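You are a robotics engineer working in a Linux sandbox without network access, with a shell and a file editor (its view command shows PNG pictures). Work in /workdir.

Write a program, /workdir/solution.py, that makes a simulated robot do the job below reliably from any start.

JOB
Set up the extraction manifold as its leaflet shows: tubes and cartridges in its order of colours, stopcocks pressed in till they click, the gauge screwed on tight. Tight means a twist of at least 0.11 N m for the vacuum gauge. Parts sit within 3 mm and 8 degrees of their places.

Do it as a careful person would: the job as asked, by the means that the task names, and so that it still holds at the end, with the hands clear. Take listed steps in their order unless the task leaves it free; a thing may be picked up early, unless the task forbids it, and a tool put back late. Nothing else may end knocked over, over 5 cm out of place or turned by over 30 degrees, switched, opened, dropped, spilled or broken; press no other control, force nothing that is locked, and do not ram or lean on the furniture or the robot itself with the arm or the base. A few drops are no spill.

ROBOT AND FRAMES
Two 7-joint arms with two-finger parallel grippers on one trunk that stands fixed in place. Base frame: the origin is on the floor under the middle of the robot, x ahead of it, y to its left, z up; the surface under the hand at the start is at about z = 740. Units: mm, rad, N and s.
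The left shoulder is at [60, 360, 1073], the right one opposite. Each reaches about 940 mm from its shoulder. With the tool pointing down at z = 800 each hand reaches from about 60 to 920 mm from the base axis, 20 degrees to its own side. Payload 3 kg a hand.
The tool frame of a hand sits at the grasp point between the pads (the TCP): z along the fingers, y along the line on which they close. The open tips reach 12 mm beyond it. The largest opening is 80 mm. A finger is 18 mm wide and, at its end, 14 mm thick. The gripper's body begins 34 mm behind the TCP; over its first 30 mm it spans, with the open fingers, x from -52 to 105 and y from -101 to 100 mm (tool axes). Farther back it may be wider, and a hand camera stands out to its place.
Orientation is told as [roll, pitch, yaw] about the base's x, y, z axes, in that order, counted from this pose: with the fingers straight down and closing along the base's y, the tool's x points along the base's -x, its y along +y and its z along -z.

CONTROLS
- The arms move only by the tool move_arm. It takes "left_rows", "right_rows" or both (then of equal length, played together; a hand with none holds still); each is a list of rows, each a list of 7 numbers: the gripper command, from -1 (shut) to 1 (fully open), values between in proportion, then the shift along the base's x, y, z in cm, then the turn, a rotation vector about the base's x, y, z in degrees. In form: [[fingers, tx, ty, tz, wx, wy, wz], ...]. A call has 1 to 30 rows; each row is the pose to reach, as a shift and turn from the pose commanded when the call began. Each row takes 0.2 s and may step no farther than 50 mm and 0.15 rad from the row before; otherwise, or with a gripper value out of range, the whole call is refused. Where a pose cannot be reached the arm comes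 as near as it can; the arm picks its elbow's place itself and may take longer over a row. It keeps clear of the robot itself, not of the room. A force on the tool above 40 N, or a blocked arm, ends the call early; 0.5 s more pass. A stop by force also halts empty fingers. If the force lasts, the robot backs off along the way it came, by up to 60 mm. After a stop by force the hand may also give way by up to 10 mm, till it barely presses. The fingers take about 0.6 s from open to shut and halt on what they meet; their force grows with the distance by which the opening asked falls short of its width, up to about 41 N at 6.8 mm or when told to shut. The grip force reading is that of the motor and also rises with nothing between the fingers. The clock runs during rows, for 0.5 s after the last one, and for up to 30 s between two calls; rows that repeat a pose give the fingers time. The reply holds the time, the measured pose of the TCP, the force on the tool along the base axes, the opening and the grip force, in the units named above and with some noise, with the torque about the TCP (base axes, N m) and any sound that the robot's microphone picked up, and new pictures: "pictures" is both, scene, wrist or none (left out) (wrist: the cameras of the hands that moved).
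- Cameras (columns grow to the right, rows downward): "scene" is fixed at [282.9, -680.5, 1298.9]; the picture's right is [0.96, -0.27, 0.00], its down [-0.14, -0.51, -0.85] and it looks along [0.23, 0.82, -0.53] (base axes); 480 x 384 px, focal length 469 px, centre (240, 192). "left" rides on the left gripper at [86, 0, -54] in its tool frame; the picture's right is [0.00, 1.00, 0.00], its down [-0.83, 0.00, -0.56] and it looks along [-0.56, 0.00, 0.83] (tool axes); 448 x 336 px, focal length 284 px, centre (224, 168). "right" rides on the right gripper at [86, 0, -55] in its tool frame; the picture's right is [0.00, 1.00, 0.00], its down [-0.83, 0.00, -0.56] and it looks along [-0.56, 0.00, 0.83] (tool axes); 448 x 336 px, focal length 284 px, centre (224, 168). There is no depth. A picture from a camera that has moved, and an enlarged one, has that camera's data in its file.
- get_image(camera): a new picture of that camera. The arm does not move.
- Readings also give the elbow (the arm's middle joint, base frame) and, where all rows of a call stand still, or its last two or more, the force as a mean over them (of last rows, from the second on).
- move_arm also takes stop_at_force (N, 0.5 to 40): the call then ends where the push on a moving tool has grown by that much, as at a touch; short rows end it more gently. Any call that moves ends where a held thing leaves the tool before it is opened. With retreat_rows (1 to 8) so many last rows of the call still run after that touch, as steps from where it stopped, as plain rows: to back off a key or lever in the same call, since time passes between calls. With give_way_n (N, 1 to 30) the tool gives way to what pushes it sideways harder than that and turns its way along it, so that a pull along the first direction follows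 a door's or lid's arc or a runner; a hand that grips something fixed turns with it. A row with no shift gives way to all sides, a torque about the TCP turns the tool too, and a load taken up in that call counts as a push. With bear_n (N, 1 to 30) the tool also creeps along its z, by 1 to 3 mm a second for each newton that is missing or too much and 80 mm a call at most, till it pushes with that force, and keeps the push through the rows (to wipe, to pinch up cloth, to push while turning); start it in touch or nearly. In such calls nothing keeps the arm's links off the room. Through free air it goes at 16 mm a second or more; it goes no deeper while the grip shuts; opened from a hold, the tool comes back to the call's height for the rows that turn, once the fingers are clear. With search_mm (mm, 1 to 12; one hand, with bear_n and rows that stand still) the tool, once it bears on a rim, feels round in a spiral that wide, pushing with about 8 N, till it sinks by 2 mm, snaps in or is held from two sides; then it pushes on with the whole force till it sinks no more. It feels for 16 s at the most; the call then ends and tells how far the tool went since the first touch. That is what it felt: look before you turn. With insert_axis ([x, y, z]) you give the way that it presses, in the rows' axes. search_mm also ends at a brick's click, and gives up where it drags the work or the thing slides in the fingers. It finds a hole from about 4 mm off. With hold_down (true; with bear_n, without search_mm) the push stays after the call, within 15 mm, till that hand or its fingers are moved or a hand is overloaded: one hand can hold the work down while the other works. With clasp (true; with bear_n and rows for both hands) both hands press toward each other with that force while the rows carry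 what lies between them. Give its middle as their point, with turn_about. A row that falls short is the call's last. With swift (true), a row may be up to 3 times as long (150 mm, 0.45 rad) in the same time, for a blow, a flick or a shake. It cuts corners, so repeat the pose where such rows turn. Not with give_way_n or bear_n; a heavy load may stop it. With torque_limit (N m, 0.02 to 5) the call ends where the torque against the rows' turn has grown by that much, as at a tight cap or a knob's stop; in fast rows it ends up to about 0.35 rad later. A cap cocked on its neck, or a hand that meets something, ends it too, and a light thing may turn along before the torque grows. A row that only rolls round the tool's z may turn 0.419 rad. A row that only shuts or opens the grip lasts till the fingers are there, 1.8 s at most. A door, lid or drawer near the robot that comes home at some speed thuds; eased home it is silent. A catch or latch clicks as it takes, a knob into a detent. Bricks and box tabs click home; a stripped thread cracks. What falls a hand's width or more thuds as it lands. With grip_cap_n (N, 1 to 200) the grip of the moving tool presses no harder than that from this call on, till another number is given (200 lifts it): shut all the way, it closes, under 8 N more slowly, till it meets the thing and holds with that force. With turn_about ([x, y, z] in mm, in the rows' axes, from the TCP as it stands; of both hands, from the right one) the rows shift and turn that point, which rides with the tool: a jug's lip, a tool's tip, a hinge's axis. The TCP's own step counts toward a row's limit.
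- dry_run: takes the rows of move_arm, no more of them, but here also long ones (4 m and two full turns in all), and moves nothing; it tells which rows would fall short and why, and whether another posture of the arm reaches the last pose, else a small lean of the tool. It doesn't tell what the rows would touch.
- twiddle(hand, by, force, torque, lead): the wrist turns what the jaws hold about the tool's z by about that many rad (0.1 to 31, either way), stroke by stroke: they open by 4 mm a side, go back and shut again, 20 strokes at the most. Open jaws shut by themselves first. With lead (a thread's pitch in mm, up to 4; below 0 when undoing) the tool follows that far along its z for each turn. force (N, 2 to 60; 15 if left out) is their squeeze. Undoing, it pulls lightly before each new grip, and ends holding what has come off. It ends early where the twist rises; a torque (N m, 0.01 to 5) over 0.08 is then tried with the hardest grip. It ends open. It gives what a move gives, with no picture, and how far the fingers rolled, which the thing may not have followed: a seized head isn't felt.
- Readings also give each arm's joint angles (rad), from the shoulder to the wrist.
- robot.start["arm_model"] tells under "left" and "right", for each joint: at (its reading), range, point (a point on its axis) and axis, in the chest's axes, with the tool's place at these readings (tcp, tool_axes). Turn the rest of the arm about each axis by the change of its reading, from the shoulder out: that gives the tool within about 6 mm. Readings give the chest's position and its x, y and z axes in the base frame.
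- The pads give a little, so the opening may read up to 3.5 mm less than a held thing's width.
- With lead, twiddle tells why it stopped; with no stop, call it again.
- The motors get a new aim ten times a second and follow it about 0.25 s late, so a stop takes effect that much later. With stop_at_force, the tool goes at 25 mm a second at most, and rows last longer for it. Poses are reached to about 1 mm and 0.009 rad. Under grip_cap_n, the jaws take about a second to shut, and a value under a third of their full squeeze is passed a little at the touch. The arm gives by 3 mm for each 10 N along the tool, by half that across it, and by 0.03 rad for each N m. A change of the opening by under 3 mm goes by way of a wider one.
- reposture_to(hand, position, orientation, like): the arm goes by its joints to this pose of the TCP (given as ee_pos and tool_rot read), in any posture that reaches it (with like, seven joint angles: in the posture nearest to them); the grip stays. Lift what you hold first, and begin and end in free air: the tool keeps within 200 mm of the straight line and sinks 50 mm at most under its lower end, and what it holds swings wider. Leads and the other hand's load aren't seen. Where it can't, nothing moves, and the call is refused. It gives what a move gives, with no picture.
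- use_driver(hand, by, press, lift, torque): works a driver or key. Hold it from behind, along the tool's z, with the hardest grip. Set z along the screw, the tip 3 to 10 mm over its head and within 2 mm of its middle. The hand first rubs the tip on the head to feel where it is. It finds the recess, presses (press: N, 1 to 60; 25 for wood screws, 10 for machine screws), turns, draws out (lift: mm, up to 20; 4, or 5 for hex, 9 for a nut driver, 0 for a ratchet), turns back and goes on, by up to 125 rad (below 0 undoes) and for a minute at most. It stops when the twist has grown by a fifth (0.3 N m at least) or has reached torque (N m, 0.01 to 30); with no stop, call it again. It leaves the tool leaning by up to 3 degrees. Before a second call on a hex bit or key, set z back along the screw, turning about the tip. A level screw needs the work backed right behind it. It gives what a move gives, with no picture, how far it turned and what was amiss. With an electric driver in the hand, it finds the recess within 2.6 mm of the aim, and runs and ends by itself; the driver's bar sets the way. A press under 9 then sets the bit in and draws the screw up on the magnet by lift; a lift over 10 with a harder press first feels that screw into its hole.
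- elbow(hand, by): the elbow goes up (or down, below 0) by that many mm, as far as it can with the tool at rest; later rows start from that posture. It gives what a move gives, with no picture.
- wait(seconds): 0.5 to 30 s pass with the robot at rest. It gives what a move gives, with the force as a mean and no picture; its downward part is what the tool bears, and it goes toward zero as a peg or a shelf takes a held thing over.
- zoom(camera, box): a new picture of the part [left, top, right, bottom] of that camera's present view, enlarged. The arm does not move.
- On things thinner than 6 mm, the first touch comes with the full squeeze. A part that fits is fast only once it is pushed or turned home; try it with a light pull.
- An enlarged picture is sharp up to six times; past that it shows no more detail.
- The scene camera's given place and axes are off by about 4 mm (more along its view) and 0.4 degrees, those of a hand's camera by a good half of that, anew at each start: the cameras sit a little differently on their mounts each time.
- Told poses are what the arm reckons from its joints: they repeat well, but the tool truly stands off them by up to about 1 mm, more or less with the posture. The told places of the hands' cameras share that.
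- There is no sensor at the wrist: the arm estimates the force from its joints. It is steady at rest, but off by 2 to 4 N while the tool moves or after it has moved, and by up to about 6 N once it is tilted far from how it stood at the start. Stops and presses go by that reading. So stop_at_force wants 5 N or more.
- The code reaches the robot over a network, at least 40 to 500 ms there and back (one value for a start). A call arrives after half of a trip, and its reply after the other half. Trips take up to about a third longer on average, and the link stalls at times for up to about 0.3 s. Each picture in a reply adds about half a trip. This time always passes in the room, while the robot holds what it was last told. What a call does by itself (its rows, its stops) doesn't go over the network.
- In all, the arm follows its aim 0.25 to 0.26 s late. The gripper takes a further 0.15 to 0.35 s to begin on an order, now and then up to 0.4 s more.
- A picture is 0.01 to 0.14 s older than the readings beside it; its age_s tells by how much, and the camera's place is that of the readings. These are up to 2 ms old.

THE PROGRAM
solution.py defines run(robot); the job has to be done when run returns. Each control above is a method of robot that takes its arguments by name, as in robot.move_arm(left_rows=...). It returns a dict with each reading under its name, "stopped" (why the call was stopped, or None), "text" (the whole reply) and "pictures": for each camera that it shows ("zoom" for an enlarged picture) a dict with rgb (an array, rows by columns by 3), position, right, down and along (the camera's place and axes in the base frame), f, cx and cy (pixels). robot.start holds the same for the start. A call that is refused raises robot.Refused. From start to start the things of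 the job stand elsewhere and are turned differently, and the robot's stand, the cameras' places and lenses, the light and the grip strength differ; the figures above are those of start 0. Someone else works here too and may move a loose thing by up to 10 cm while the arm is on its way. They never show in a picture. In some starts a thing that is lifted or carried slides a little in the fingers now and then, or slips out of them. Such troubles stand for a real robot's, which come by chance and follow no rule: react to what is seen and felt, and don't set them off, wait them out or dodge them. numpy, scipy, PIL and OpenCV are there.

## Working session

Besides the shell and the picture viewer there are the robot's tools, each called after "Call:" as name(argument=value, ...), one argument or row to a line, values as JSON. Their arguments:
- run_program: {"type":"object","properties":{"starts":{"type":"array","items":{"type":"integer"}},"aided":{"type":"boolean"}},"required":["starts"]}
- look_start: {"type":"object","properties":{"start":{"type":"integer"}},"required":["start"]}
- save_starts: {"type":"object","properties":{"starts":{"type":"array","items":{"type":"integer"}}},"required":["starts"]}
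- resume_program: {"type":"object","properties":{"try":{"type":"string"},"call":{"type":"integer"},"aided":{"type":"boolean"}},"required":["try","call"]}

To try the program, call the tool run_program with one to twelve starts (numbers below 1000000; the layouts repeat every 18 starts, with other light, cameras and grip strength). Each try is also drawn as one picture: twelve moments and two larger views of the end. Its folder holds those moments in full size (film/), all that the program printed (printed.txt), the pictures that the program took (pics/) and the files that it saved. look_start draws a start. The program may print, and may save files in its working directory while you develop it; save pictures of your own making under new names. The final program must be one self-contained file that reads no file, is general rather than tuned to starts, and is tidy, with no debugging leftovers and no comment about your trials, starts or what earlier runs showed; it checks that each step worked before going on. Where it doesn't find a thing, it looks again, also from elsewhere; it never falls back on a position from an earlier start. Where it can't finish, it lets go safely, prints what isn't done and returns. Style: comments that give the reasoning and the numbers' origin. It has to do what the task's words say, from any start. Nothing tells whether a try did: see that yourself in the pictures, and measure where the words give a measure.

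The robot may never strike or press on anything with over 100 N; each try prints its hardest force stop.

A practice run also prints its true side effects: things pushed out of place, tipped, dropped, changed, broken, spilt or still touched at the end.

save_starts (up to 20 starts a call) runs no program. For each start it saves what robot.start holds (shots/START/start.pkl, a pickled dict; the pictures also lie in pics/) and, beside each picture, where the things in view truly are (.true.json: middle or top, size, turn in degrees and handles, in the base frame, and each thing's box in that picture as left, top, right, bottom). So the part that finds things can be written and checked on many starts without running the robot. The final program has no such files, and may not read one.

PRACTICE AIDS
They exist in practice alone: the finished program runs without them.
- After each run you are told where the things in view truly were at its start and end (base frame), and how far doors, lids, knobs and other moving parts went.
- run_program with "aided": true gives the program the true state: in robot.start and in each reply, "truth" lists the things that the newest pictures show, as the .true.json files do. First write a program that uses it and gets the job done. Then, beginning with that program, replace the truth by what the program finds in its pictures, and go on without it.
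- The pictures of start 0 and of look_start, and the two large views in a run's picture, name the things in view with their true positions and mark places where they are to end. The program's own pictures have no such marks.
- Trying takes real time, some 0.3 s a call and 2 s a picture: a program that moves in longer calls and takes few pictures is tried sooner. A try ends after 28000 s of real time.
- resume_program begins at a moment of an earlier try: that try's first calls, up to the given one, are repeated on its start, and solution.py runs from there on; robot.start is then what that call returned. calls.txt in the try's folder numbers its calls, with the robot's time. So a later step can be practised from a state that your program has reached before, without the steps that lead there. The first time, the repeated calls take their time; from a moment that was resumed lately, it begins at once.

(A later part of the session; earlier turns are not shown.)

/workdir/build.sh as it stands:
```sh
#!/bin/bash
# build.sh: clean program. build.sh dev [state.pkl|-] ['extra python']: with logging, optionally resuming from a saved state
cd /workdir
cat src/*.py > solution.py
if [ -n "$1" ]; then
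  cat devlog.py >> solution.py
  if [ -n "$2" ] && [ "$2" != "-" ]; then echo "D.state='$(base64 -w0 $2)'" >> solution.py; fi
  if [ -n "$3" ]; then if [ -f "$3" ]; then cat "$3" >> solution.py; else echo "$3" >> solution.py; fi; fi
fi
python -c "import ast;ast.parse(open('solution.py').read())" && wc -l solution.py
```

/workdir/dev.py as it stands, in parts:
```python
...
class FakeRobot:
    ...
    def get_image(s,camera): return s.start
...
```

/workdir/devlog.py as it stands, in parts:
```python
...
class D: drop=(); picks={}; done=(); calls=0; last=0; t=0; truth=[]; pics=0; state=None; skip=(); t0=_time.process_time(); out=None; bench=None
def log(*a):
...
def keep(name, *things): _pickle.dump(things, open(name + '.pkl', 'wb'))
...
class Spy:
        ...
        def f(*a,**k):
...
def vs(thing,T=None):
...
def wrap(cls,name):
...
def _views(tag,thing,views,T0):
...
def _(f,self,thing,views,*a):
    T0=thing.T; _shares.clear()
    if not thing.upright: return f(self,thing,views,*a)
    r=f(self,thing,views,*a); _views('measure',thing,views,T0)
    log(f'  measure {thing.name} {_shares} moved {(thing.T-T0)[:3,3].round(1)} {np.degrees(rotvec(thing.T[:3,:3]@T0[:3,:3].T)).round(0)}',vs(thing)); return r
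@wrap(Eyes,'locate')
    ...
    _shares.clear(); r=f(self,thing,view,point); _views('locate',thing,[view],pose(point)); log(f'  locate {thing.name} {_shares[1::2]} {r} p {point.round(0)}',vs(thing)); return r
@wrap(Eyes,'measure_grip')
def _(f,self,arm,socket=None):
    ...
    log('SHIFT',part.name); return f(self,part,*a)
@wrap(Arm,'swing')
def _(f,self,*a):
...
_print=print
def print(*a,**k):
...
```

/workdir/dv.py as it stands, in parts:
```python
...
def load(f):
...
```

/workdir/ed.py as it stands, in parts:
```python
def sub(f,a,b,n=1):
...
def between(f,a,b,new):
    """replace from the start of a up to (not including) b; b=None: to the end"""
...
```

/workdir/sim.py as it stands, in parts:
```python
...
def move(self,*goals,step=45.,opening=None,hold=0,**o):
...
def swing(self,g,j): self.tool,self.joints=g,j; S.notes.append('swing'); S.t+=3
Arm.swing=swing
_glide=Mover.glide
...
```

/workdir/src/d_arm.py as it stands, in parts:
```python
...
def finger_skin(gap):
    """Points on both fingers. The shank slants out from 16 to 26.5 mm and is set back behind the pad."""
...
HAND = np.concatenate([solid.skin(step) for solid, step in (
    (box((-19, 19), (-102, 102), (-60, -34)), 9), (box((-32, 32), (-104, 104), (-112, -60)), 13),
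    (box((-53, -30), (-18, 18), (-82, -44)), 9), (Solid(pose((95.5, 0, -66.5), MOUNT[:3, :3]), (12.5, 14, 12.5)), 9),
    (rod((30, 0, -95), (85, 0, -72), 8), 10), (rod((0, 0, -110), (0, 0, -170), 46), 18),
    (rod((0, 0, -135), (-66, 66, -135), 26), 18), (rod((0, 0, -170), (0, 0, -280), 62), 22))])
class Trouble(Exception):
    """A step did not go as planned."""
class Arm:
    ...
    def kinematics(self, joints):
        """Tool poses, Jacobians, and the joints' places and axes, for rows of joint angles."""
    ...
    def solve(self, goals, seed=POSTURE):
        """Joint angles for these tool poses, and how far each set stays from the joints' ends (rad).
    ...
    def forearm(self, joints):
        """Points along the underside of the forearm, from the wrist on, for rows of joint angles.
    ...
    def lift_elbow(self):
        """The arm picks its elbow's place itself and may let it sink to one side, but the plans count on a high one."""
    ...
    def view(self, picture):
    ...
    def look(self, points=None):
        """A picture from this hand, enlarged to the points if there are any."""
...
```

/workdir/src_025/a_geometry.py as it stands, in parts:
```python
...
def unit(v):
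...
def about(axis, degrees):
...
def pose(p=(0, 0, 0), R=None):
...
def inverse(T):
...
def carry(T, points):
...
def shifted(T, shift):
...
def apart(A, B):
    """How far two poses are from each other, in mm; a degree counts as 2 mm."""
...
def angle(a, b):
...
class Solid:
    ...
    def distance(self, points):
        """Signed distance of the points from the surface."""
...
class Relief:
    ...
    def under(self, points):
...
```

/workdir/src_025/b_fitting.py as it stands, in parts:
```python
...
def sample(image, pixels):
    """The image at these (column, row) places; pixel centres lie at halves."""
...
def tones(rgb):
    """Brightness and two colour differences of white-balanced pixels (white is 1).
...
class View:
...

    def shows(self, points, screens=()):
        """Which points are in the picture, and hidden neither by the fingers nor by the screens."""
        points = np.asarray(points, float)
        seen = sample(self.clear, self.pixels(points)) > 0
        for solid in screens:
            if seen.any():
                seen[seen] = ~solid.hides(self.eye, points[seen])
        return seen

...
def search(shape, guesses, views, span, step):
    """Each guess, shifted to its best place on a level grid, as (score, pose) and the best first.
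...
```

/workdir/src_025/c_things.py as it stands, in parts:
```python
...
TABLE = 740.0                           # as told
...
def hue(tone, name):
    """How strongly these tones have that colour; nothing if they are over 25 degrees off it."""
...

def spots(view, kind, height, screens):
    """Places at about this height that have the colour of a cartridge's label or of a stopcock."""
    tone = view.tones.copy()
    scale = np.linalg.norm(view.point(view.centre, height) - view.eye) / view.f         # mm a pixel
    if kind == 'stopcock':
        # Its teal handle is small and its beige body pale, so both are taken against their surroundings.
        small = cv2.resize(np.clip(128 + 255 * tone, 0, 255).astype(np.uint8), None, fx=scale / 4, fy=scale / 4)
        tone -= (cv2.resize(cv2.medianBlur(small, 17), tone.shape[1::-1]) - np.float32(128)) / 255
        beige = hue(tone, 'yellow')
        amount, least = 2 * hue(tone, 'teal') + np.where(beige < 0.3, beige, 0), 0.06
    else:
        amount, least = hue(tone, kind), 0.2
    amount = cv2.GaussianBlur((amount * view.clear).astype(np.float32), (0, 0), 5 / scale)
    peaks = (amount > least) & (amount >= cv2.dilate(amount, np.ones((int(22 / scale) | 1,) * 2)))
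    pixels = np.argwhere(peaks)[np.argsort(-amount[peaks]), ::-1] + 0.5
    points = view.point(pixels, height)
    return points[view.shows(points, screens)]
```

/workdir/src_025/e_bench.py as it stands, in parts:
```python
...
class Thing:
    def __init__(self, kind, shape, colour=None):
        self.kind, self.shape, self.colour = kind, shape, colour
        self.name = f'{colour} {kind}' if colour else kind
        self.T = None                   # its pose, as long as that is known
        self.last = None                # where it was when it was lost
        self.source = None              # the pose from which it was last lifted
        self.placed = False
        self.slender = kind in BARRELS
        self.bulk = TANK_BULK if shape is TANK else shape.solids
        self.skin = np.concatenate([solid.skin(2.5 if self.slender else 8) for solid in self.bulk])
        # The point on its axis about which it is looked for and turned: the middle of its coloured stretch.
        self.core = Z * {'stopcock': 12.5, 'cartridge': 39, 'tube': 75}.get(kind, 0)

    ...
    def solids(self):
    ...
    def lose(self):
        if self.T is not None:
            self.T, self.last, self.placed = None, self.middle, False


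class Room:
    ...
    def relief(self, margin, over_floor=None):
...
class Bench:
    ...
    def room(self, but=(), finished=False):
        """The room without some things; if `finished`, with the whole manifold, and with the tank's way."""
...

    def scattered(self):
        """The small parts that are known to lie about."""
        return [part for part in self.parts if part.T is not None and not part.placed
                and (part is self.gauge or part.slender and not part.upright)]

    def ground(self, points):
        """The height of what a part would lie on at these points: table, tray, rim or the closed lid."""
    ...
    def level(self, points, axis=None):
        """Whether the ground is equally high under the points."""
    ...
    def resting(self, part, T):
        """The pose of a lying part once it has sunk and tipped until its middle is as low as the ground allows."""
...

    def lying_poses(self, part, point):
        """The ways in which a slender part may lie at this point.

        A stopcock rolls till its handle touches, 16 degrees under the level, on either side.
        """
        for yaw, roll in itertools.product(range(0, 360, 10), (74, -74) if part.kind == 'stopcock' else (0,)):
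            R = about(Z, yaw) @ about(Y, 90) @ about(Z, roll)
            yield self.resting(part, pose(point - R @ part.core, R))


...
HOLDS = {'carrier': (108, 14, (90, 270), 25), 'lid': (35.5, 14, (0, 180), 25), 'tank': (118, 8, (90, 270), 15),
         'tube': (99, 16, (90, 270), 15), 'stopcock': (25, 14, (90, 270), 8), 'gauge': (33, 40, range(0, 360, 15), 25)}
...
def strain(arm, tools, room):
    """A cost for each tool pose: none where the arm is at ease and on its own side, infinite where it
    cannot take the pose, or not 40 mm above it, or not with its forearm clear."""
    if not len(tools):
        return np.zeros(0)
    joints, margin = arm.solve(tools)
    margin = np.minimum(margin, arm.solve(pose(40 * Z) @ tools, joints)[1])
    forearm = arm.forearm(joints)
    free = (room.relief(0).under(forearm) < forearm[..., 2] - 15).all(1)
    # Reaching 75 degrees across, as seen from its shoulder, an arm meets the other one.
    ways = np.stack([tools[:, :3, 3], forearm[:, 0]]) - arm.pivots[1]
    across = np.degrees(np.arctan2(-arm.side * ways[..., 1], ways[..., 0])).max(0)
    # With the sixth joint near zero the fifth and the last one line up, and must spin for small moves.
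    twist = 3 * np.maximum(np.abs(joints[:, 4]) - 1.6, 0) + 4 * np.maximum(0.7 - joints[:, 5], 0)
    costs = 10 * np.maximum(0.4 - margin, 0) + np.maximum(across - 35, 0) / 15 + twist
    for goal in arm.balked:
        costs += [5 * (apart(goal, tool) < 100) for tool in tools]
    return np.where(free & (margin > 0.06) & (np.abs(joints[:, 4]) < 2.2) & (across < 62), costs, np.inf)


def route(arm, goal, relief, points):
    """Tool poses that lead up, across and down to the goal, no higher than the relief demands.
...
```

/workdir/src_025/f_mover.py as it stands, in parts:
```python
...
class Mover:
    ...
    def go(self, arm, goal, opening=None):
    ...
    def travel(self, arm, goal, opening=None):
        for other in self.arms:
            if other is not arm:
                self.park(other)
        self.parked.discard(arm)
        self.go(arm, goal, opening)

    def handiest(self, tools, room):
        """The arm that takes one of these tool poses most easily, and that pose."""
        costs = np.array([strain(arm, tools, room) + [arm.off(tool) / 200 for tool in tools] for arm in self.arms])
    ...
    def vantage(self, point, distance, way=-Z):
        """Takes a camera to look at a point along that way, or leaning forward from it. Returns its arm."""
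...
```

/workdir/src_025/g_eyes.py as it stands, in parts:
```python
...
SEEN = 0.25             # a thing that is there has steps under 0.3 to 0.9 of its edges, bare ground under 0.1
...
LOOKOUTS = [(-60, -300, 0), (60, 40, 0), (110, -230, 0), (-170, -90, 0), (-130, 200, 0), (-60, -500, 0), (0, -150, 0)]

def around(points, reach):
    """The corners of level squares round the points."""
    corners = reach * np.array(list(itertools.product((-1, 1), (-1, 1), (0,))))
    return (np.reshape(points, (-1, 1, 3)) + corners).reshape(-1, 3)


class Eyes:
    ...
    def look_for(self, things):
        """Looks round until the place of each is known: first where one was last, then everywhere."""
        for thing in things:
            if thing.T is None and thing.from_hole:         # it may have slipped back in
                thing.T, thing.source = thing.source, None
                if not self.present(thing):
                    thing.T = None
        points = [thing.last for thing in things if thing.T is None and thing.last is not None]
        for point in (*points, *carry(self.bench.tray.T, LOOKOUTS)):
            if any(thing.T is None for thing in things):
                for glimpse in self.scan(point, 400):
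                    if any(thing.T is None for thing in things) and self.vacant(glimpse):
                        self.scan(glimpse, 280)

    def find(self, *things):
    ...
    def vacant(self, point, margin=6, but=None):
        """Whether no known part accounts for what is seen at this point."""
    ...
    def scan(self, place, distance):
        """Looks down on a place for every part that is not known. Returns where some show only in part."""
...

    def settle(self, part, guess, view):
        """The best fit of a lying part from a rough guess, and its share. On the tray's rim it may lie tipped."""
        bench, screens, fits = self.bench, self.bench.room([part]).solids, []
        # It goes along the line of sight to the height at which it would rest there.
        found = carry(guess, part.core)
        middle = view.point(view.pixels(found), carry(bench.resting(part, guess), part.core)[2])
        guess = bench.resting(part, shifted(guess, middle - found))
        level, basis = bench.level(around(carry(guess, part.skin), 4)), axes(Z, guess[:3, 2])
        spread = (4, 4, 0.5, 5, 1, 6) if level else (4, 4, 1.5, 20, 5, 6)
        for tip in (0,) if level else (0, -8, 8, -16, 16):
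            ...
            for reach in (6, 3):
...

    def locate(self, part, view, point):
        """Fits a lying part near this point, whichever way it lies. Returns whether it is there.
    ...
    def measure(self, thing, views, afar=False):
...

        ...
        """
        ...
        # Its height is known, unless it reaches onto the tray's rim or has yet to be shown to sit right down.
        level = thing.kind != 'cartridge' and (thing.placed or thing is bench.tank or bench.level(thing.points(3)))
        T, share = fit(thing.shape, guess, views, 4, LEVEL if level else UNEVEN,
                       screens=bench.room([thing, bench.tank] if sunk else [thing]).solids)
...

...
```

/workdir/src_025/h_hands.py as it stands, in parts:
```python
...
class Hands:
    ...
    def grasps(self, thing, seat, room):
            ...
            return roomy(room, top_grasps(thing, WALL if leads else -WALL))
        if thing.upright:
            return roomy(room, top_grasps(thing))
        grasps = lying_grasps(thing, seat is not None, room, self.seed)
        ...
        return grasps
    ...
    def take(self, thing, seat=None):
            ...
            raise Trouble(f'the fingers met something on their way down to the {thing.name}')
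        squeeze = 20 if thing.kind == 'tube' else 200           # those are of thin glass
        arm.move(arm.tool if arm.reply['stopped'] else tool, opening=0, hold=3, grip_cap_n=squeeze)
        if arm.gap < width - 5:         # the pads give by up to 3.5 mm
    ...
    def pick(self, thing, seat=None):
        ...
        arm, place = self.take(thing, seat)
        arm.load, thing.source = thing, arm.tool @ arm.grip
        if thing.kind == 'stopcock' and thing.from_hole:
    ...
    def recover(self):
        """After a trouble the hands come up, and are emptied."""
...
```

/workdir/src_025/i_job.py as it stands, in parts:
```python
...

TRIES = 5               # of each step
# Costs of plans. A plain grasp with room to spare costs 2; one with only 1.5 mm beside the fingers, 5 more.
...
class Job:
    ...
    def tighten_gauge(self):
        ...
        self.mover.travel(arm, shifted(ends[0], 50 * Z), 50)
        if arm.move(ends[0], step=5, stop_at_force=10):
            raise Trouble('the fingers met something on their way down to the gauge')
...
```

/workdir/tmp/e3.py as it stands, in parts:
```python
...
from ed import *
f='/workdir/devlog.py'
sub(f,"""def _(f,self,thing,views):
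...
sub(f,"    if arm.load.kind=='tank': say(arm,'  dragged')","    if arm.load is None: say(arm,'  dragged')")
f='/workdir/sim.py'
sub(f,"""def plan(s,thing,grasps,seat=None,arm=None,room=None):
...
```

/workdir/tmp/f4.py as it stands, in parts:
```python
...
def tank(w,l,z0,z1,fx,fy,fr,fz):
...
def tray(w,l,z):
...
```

```bash
cd /workdir && python - <<'E'
from ed import *
sub('e',"""    free = (room.relief(0).under(forearm) < forearm[..., 2] - 15).all(1)
""","""    free, wide = ((room.relief(gap, 15).under(forearm) < forearm[..., 2]).all(1) for gap in (15, 40))
""")
sub('e',"np.maximum(across - 35, 0) / 15 + twist\n","np.maximum(across - 35, 0) / 15 + twist + 2 * ~wide\n")
sub('f',"""        self.go(arm, goal, opening)

    def handiest""","""        self.go(arm, goal, opening)
        arm.lift_elbow()

    def handiest""")
sub('h',"""        squeeze = 20 if thing.kind == 'tube' else 200           # those are of thin glass
""","""        # Tubes are of thin glass. A part that is only shifted may be held by its tip, which must not sink into a pad.
        squeeze = 12 if thing.slender and not seat else 20 if thing.kind == 'tube' else 200
""")
sub('i',"""if arm.move(ends[0], step=5, stop_at_force=10):""","""if arm.move(ends[0], step=5, stop_at_force=10, grip_cap_n=200):""")
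sub('i',"TRIES = 5 ","TRIES = 8 ")
sub('/workdir/sim.py',"Arm.swing=swing","Arm.swing=swing; Arm.lift_elbow=lambda s:None")
sub('/workdir/devlog.py',"@wrap(Arm,'swing')","""@wrap(Arm,'lift_elbow')
def _(f,self):
    n=D.calls; j=self.joints; T=self.tool; f(self)
    if D.calls>n: log('  ELBOW',self.name,'planned/before/after z',self.kinematics(np.r_[self.solve([T])[0],[j],[self.joints]])[2][:,2,3].round(),self.joints.round(1),'tool off',round(apart(T,self.tool),1))
@wrap(Arm,'swing')""")
E
./build.sh; cat tmp/simall.sh; cat dev.py | head -40; ls tmp/*.out tmp/sim* 2>/dev/null
```

```text
2113 solution.py
cd /workdir; export OMP_NUM_THREADS=1
python sim.py 2 3 15 17 5 4 1 6 7 > tmp/simA.txt 2>&1 &
python sim.py 8 14 16 0 9 10 11 12 13 > tmp/simB.txt 2>&1 &
"""Development helpers: load src modules into one namespace."""
import glob, pickle, sys, json, time
for f in sorted(glob.glob('/workdir/src/*.py')): exec(compile(open(f).read(),f,'exec'))
from meas import sheet, ld
np.set_printoptions(suppress=True,precision=2,linewidth=170)
NOM=pose((86,0,-54.5),np.array([[0,1,0],[-.8268,0,-.5625],[-.5625,0,.8268]]).T)
NOM[:3,:3]=Rotation.from_matrix(NOM[:3,:3]).as_matrix()
def told(s,h): return pose(s[h+'_ee_pos'],Rotation.from_euler('xyz',s[h+'_tool_rot']).as_matrix()@DOWN)
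def which(c,s): return min(['left','right'],key=lambda h:np.linalg.norm(np.array(s[h+'_ee_pos'])-c['position']))
def draw(view,items,scale=1,screens=()):
    im=cv2.resize(view.rgb,None,fx=scale,fy=scale,interpolation=cv2.INTER_CUBIC)
    for sh,T in items:
        e=sh.outline(carry(inverse(T),view.eye)); P=carry(T,e[:,0]); P=P[view.shows(P,screens)]
        for u in view.pixels(P)*scale-.5: cv2.circle(im,tuple(int(x*16) for x in u),14,(255,0,255),-1,cv2.LINE_AA,4)
    return im
def show(T): return f"{T[:3,3].round(2)} r{np.degrees(rotvec(T[:3,:3])).round(2)}"
def _pads(gap,yb=9.72,x=8.75,zt=12.0,zr=-5.4,rho=4.0,yr=8.4):
    s=Shape()
    for k in (-1,1):
        y=lambda d:k*(gap/2+d)
        s.line((x,y(yb),-5),(x,y(yb),7),-k*Y,DARK,step=.6)
        m=unit([66,0,80])
        s.line(np.array([x-rho,y(2.5),zt-rho])+rho*m,np.array([x-rho,y(9),zt-rho])+rho*m,-Z,DARK,step=.5)
        s.line((-x,y(2),zr),(-x,y(7.5),zr),Z,DARK,step=.5)
        s.line((-7.5,y(yr),zr),(7.5,y(yr),zr),-k*Y,DARK,step=1)
    return s
def mounts(i):
    s=pickle.load(open(f'/workdir/shots/{i}/start.pkl','rb')); M={}
    for h in ['right','left']:
        c=s['pictures'][h]
        T,q=fit(_pads(s[h+'_finger_gap']),pose(),[View(c,NOM,np.percentile(c['rgb'],95)*np.ones(3))],7,(3,3,3,.25,.25,.25),pivot=NOM[:3,3],rounds=4)
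        M[h]=inverse(T)@NOM
    return M
def vw(run,n,M,white=(210,210,210)):
    c,s=ld(run,n); h=which(c,s); return View(c,told(s,h)@M[h],white)
def asview(d,M=None,white=(210,210,210)):
    cam=d['tool']@M[d['hand']] if M else d['camera']
    v=View(d,cam,white,[Solid(*s) for s in d.get('screens',())]); v.hand=d.get('hand')
    if 'clear' in d: v.clear=d['clear']
    return v
tmp/simA.txt
tmp/simB.txt
tmp/simall.sh
```

```bash
cd /workdir && cp -r src src_026 && python - <<'E'
from ed import *
between('c','def spots(view',None,'''def colour_map(view, kind, height):
    """How much each place at about this height has the colour of a label or of a stopcock; from 1 on it counts."""
    tone, scale = view.tones.copy(), view.scale(height)
    if kind == 'stopcock':
        # Its teal handle is small and its beige body pale, so both are taken against their surroundings.
        small = cv2.resize(np.clip(128 + 255 * tone, 0, 255).astype(np.uint8), None, fx=scale / 4, fy=scale / 4)
        tone -= (cv2.resize(cv2.medianBlur(small, 17), tone.shape[1::-1]) - np.float32(128)) / 255
        beige = hue(tone, 'yellow')
        amount = (2 * hue(tone, 'teal') + np.where(beige < 0.3, beige, 0)) / 0.06
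    else:
        amount = hue(tone, kind) / 0.2
    return cv2.GaussianBlur((amount * view.clear).astype(np.float32), (0, 0), 5 / scale)


def spots(view, kind, height, screens=()):
    """The places at this height that have that colour, the clearest first."""
    amount = colour_map(view, kind, height)
    peaks = (amount > 1) & (amount >= cv2.dilate(amount, np.ones((int(22 / view.scale(height)) | 1,) * 2)))
    pixels = np.argwhere(peaks)[np.argsort(-amount[peaks]), ::-1] + 0.5
    points = view.point(pixels, height)
    return points[view.shows(points, screens)]
''')
sub('b','''    def shows(self, points''','''    def scale(self, height):
        """How many mm a pixel covers at that height."""
        return np.linalg.norm(self.point(self.centre, height) - self.eye) / self.f

    def shows(self, points''')
sub('g','''        points = [thing.last for thing in things if thing.T is None and thing.last is not None]
        for point in (*points, *carry(self.bench.tray.T, LOOKOUTS)):
            if any(thing.T is None for thing in things):
                for glimpse in self.scan(point, 400):
                    if any(thing.T is None for thing in things) and self.vacant(glimpse):
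                        self.scan(glimpse, 280)
''','''        lost = [thing for thing in things if thing.T is None and thing.last is not None]
        lookouts = carry(self.bench.tray.T, LOOKOUTS)
        for point in (*(thing.last for thing in lost), *lookouts):
            if any(thing.T is None for thing in things):
                for glimpse in self.scan(point, 400):
                    if any(thing.T is None for thing in things) and self.vacant(glimpse):
                        self.scan(glimpse, 280)
        # A part that has fallen need not lie flat, which a single picture does not tell.
        for part in (thing for thing in lost if thing.slender):
            if part.T is not None:
                self.examine(part, part.middle)
            else:
                any(self.examine(part, point) for place in (part.last, *lookouts[:3]) for point in self.strays(part, place))
''')
sub('g','''    def settle(self, part, guess, view):''','''    def strays(self, part, place):
        """The points round a place that have the part's colour from two sides, at whatever height."""
        bench, kind = self.bench, part.colour or part.kind
        place = np.r_[place[:2], bench.ground(place)]
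        first, second = (self.mover.vantage(place, 360, way).look() for way in SIDES)
        amount = colour_map(second, kind, place[2])
        for spot in spots(first, kind, place[2])[:20]:
            sight = first.point(first.pixels(spot), np.arange(TABLE + 5, TABLE + 200, 2)[:, None])
            amounts = sample(amount, second.pixels(sight))
            point = sight[amounts.argmax()]
            if amounts.max() > 0.8 and all(solid.distance(point) > 6 for solid in bench.coloured()):
                yield point

    def examine(self, part, point):
        """Fits a slender part near this point in any attitude, from two sides. Returns whether it is there."""
        reach = 25 + part.core[2] * (0.3 if part.colour else 0)
        views = [self.mover.vantage(point, 240, way).look(around([point - 15 * Z, point + 15 * Z], reach)) for way in SIDES]
        turns = [about(Z, yaw) @ about(Y, tilt) @ about(Z, roll) for tilt in range(6, 180, 12)
                 for yaw in np.arange(0, 360, 12 / np.sin(np.radians(tilt)))
                 for roll in range(0, 360, 360 if part.colour else 60)]
        guesses = [T for _, T in search(part.shape, [pose(point - R @ part.core, R) for R in turns], views, 10, 2)[:8]]
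        fits, screens = [], self.bench.room([part, self.bench.tank]).solids
        for T in guesses + [part.T] * (part.T is not None):
            for near in (8, 4):
                T, share = fit(part.shape, T, views, near, (5, 5, 5, 8, 8, 25), T[:3, :3], screens, part.core)
            fits.append((T, share))
        T, share = max(fits, key=lambda hit: hit[1])
        found = share > SEEN + 0.05 and self.vacant(carry(T, part.core), 3, part)
        if found:
            part.T = T
        return found

    def settle(self, part, guess, view):''')
sub('g','''        if not thing.upright:
            return self.locate(thing, views[0], thing.middle)
''','''        if thing.slender and not thing.upright and bench.lies_flat(thing):
            return self.locate(thing, views[0], thing.middle)
''')
sub('g',"""        level = thing.kind != 'cartridge' and (thing.placed or thing is bench.tank or bench.level(thing.points(3)))
""","""        level = thing.kind != 'cartridge' and thing.upright and (
            thing.placed or thing is bench.tank or bench.level(thing.points(3)))
""")
sub('g',"""

def around(points""","""SIDES = unit([(0.1, 0.3, -1), (0.1, -0.3, -1)])         # two ways of looking, 33 degrees apart


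def around(points""")
sub('e','''    def lying_poses(self''','''    def lies_flat(self, part):
        """Whether a slender part lies on the ground, rather than propped up on something or on its own handle."""
        return apart(self.resting(part, part.T), part.T) < 16 and (part.T - self.resting(part, part.T))[2, 3] < 4

    def lying_poses(self''')
sub('e','''    def scattered(self):''','''    def coloured(self):
        """The solids of all known things that have strong colours."""
        return [solid for thing in (self.leaflet, *self.tubes, *self.stopcocks, *self.cartridges)
                for solid in thing.solids()] + self.tank.solids()[1:]

    def scattered(self):''')
sub('/workdir/devlog.py',"@wrap(Eyes,'measure_grip')","""@wrap(Eyes,'examine')
def _(f,self,thing,point):
    global fit
    V=[]; g=fit
    def fit(sh,T,views,*a,**k): V[:]=views; return g(sh,T,views,*a,**k)
    _shares.clear(); T0=thing.T
    try: r=f(self,thing,point)
    finally: fit=g
    _views('examine',thing,V,pose(point)); keep(f'v{D.calls:04d}_truth',D.truth); log(f'  EXAMINE {thing.name} {_shares[1::2]} {r} p {point.round(0)}',vs(thing),'flat' if r and self.bench.lies_flat(thing) else ''); return r
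@wrap(Eyes,'measure_grip')""")
sub('/workdir/devlog.py',"    if not thing.upright: return f(self,thing,views,*a)","    if thing.slender and not thing.upright and self.bench.lies_flat(thing): return f(self,thing,views,*a)")
E
python - <<'E'
import json
print(json.load(open('/workdir/shots/0/pics/000_scene.true.json')) if 0 else '')
import glob
f=glob.glob('/workdir/shots/0/**/*scene*.true.json',recursive=True)[0]
d=json.load(open(f)); d=d if isinstance(d,list) else list(d.values())[0]
for t in d[:16]: print(str(t)[:230])
E
```

```text
Traceback (most recent call last):
  File "<stdin>", line 6, in <module>
TypeError: 'float' object is not subscriptable
```

```bash
cd /workdir && python - <<'E'
import glob,json
f=glob.glob('/workdir/shots/0/**/*scene*.true.json',recursive=True)[0]
d=json.load(open(f)); print({k:type(v) for k,v in d.items()})
for t in [v for v in d.values() if isinstance(v,list)][-1][:18]: print(str(t)[:200])
E
```

```text
{'time_s': <class 'float'>, 'things': <class 'list'>}
{'name': 'tube carrier', 'centre': [450.0, 308.0, 802.0], 'size': [176.0, 68.0, 112.0], 'yaw': 93.0, 'tilt': 0, 'foot_top_z': [746.0, 858.0], 'box': [180, 120, 226, 183]}
{'name': 'manifold lid', 'centre': [585.0, 338.0, 767.0], 'size': [196.0, 88.0, 43.0], 'yaw': -90.0, 'tilt': 0, 'foot_top_z': [746.0, 789.0], 'box': [226, 127, 281, 169]}
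{'name': 'collection tube', 'centre': [610.0, -174.0, 796.0], 'size': [16.0, 16.0, 100.0], 'yaw': -90.0, 'tilt': 0, 'foot_top_z': [746.0, 846.0], 'box': [350, 235, 367, 278]}
{'name': 'extraction cartridge', 'centre': [647.0, -186.0, 755.0], 'size': [21.0, 21.0, 76.0], 'yaw': -176.0, 'tilt': 88, 'foot_top_z': [740.0, 769.0], 'box': [361, 263, 392, 300]}
{'name': 'collection tube', 'centre': [610.0, -90.0, 796.0], 'size': [16.0, 16.0, 100.0], 'yaw': -90.0, 'tilt': 0, 'foot_top_z': [746.0, 846.0], 'box': [329, 206, 343, 247]}
{'name': 'extraction cartridge', 'centre': [575.0, -184.0, 755.0], 'size': [21.0, 21.0, 76.0], 'yaw': 5.0, 'tilt': 88, 'foot_top_z': [740.0, 769.0], 'box': [324, 275, 356, 312]}
{'name': 'collection tube', 'centre': [610.0, -216.0, 796.0], 'size': [16.0, 16.0, 100.0], 'yaw': -90.0, 'tilt': 0, 'foot_top_z': [746.0, 846.0], 'box': [362, 252, 381, 297]}
{'name': 'extraction cartridge', 'centre': [472.0, -153.0, 755.0], 'size': [21.0, 21.0, 76.0], 'yaw': -14.0, 'tilt': 88, 'foot_top_z': [741.0, 769.0], 'box': [264, 273, 279, 311]}
{'name': 'collection tube', 'centre': [610.0, -132.0, 796.0], 'size': [16.0, 16.0, 100.0], 'yaw': -90.0, 'tilt': 0, 'foot_top_z': [746.0, 846.0], 'box': [339, 220, 354, 262]}
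{'name': 'extraction cartridge', 'centre': [626.0, -40.0, 755.0], 'size': [21.0, 21.0, 76.0], 'yaw': -45.0, 'tilt': 88, 'foot_top_z': [740.0, 769.0], 'box': [316, 224, 333, 248]}
{'name': 'stopcock', 'centre': [396.0, 101.0, 752.0], 'size': [14.0, 24.0, 34.0], 'yaw': 157.0, 'tilt': 90, 'foot_top_z': [742.0, 762.0], 'box': [189, 204, 201, 217]}
{'name': 'stopcock', 'centre': [323.0, -182.0, 746.0], 'size': [14.0, 24.0, 34.0], 'yaw': 12.0, 'tilt': 90, 'foot_top_z': [737.0, 755.0], 'box': [173, 318, 191, 337]}
{'name': 'stopcock', 'centre': [340.0, 73.0, 750.0], 'size': [14.0, 24.0, 34.0], 'yaw': -2.0, 'tilt': 90, 'foot_top_z': [737.0, 762.0], 'box': [163, 219, 175, 232]}
{'name': 'stopcock', 'centre': [483.0, -255.0, 753.0], 'size': [14.0, 24.0, 34.0], 'yaw': 66.0, 'tilt': 124, 'foot_top_z': [734.0, 772.0], 'box': [291, 324, 313, 348]}
{'name': 'vacuum gauge', 'centre': [425.0, -8.0, 762.0], 'size': [40.0, 40.0, 32.0], 'yaw': 60.0, 'tilt': 0, 'foot_top_z': [746.0, 778.0], 'box': [210, 224, 232, 248]}
{'name': 'manifold tank', 'centre': [550.0, 79.0, 812.0], 'size': [254.0, 88.0, 133.0], 'yaw': -90.0, 'tilt': 0, 'foot_top_z': [746.0, 879.0], 'box': [235, 124, 310, 229]}
```

```bash
cd /workdir && python - <<'E'
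from ed import *
between('e','    def lies_flat(self','    def lying_poses(self','')
sub('e',"""        self.placed = False
        self.slender""","""        self.placed = False
        self.propped = False            # whether it has come to rest tilted, on or against something
        self.slender""")
sub('e',"self.T, self.last, self.placed = None, self.middle, False","self.T, self.last, self.placed, self.propped = None, self.middle, False, False")
sub('g',"if thing.slender and not thing.upright and bench.lies_flat(thing):","if thing.slender and not (thing.upright or thing.propped):")
sub('g',"""        found = share > SEEN + 0.05 and self.vacant(carry(T, part.core), 3, part)
        if found:
            part.T = T
        return found

    def settle""","""        found = share > SEEN + 0.05 and self.vacant(carry(T, part.core), 3, part)
        if found:
            flat = self.bench.resting(part, T)
            part.T, part.propped = T, angle(T[:3, 2], flat[:3, 2]) > 8 or T[2, 3] > flat[2, 3] + 4
        return found

    def settle""")
sub('h',"        if thing.upright:\n            return roomy","        if not thing.slender or thing.upright and thing.kind in HOLDS:\n            return roomy")
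sub('h',"arm.load, thing.source = thing, arm.tool @ arm.grip","arm.load, thing.source, thing.propped = thing, arm.tool @ arm.grip, False")
sub('/workdir/devlog.py',"if thing.slender and not thing.upright and self.bench.lies_flat(thing):","if thing.slender and not (thing.upright or thing.propped):")
sub('/workdir/devlog.py',"'flat' if r and self.bench.lies_flat(thing) else ''","'propped' if thing.propped else ''")
E
cat > tmp/drop.py <<'E'
# forced drops in mid-travel, for practising the recovery
_rnd=np.random.default_rng(); D.dropped={}; D.fresh=None
def _plan(robot):
    k=int(abs(robot.start['right_ee_pos'][0])*10+abs(robot.start['left_ee_pos'][1])*10)
    return k
@wrap(Hands,'pick')
def _(f,self,thing,*a,**k):
    r=f(self,thing,*a,**k); D.fresh=thing if D.dropped.get(id(thing),0)<D.quota.get(thing.kind,0) and _rnd.random()<D.chance.get(thing.kind,1) else None; return r
@wrap(Mover,'glide')
def _(f,self,arm,goal,opening=None):
    th=arm.load
    if th is None or th is not D.fresh: return f(self,arm,goal,opening)
    D.fresh=None; D.dropped[id(th)]=D.dropped.get(id(th),0)+1
    points=np.concatenate([HAND,finger_skin(arm.gap),carry(arm.grip,th.skin)])
    path=route(arm,goal,self.bench.room([th]).relief(12),points)
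    if not path: return f(self,arm,goal,opening)
    n=int(_rnd.uniform(0,.95)**1.3*len(path))+1; before=[t for t in self.arms[0].robot.get_image(camera='scene').get('truth',[])]
    arm.move(*path[:n]); T=th.T; arm.load=None; g=arm.gap
    arm.move(*(path[n:n+2] or [arm.tool]),opening=g+9,hold=1); arm.move(shifted(arm.tool,40*Z)); arm.move(arm.tool,opening=0,hold=3)
    key={'tube':'collection'}.get(th.kind,th.kind); now=arm.robot.get_image(camera='scene').get('truth',[])
    new=[t for t in now if all(np.linalg.norm(np.subtract(t['centre'],u['centre']))>4 for u in before if u['name']==t['name'])]
    log('TESTDROP',th.name,f'{n}/{len(path)} from',(carry(T,th.core)-self.bench.tray.T[:3,3]).round(),'tilt',round(angle(T[:3,2],Z)),'->',[(t['name'].split()[-1],carry(inverse(self.bench.tray.T),t['centre']).round().tolist(),t['tilt']) for t in new])
    th.T=T; th.lose(); raise Trouble(f'the {th.name} slipped out of the fingers')
@wrap(Job,'attempt')
def _(f,self,step,*a):
    D.depth+=1
    try: return f(self,step,*a)
    except Trouble as e:
        if D.depth>1: raise
        log('GAVEUP',step.__name__); _print('GAVEUP',step.__name__)
        try: self.hands.recover()
        except Exception: pass
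    finally: D.depth-=1
D.depth=0; TRIES=4
Job.review=lambda self:(_ for _ in ()).throw(Trouble('test over'))
E
cat tmp/drop.py > tmp/dropS.py; cat >> tmp/dropS.py <<'E'
D.quota=dict(stopcock=1,cartridge=1,gauge=1); D.chance=dict(stopcock=.6); D.skip=('sink_carrier','stand_tube','tighten_gauge')
E
cat tmp/drop.py > tmp/dropT.py; cat >> tmp/dropT.py <<'E'
D.quota=dict(tube=1,carrier=1,lid=1,gauge=1); D.chance={}; D.skip=('press_stopcock','plug_cartridge','tighten_gauge','free'); Job.clear_round_tank=lambda s:None
E
./build.sh dev - tmp/dropT.py
```

```text
2355 solution.py
```

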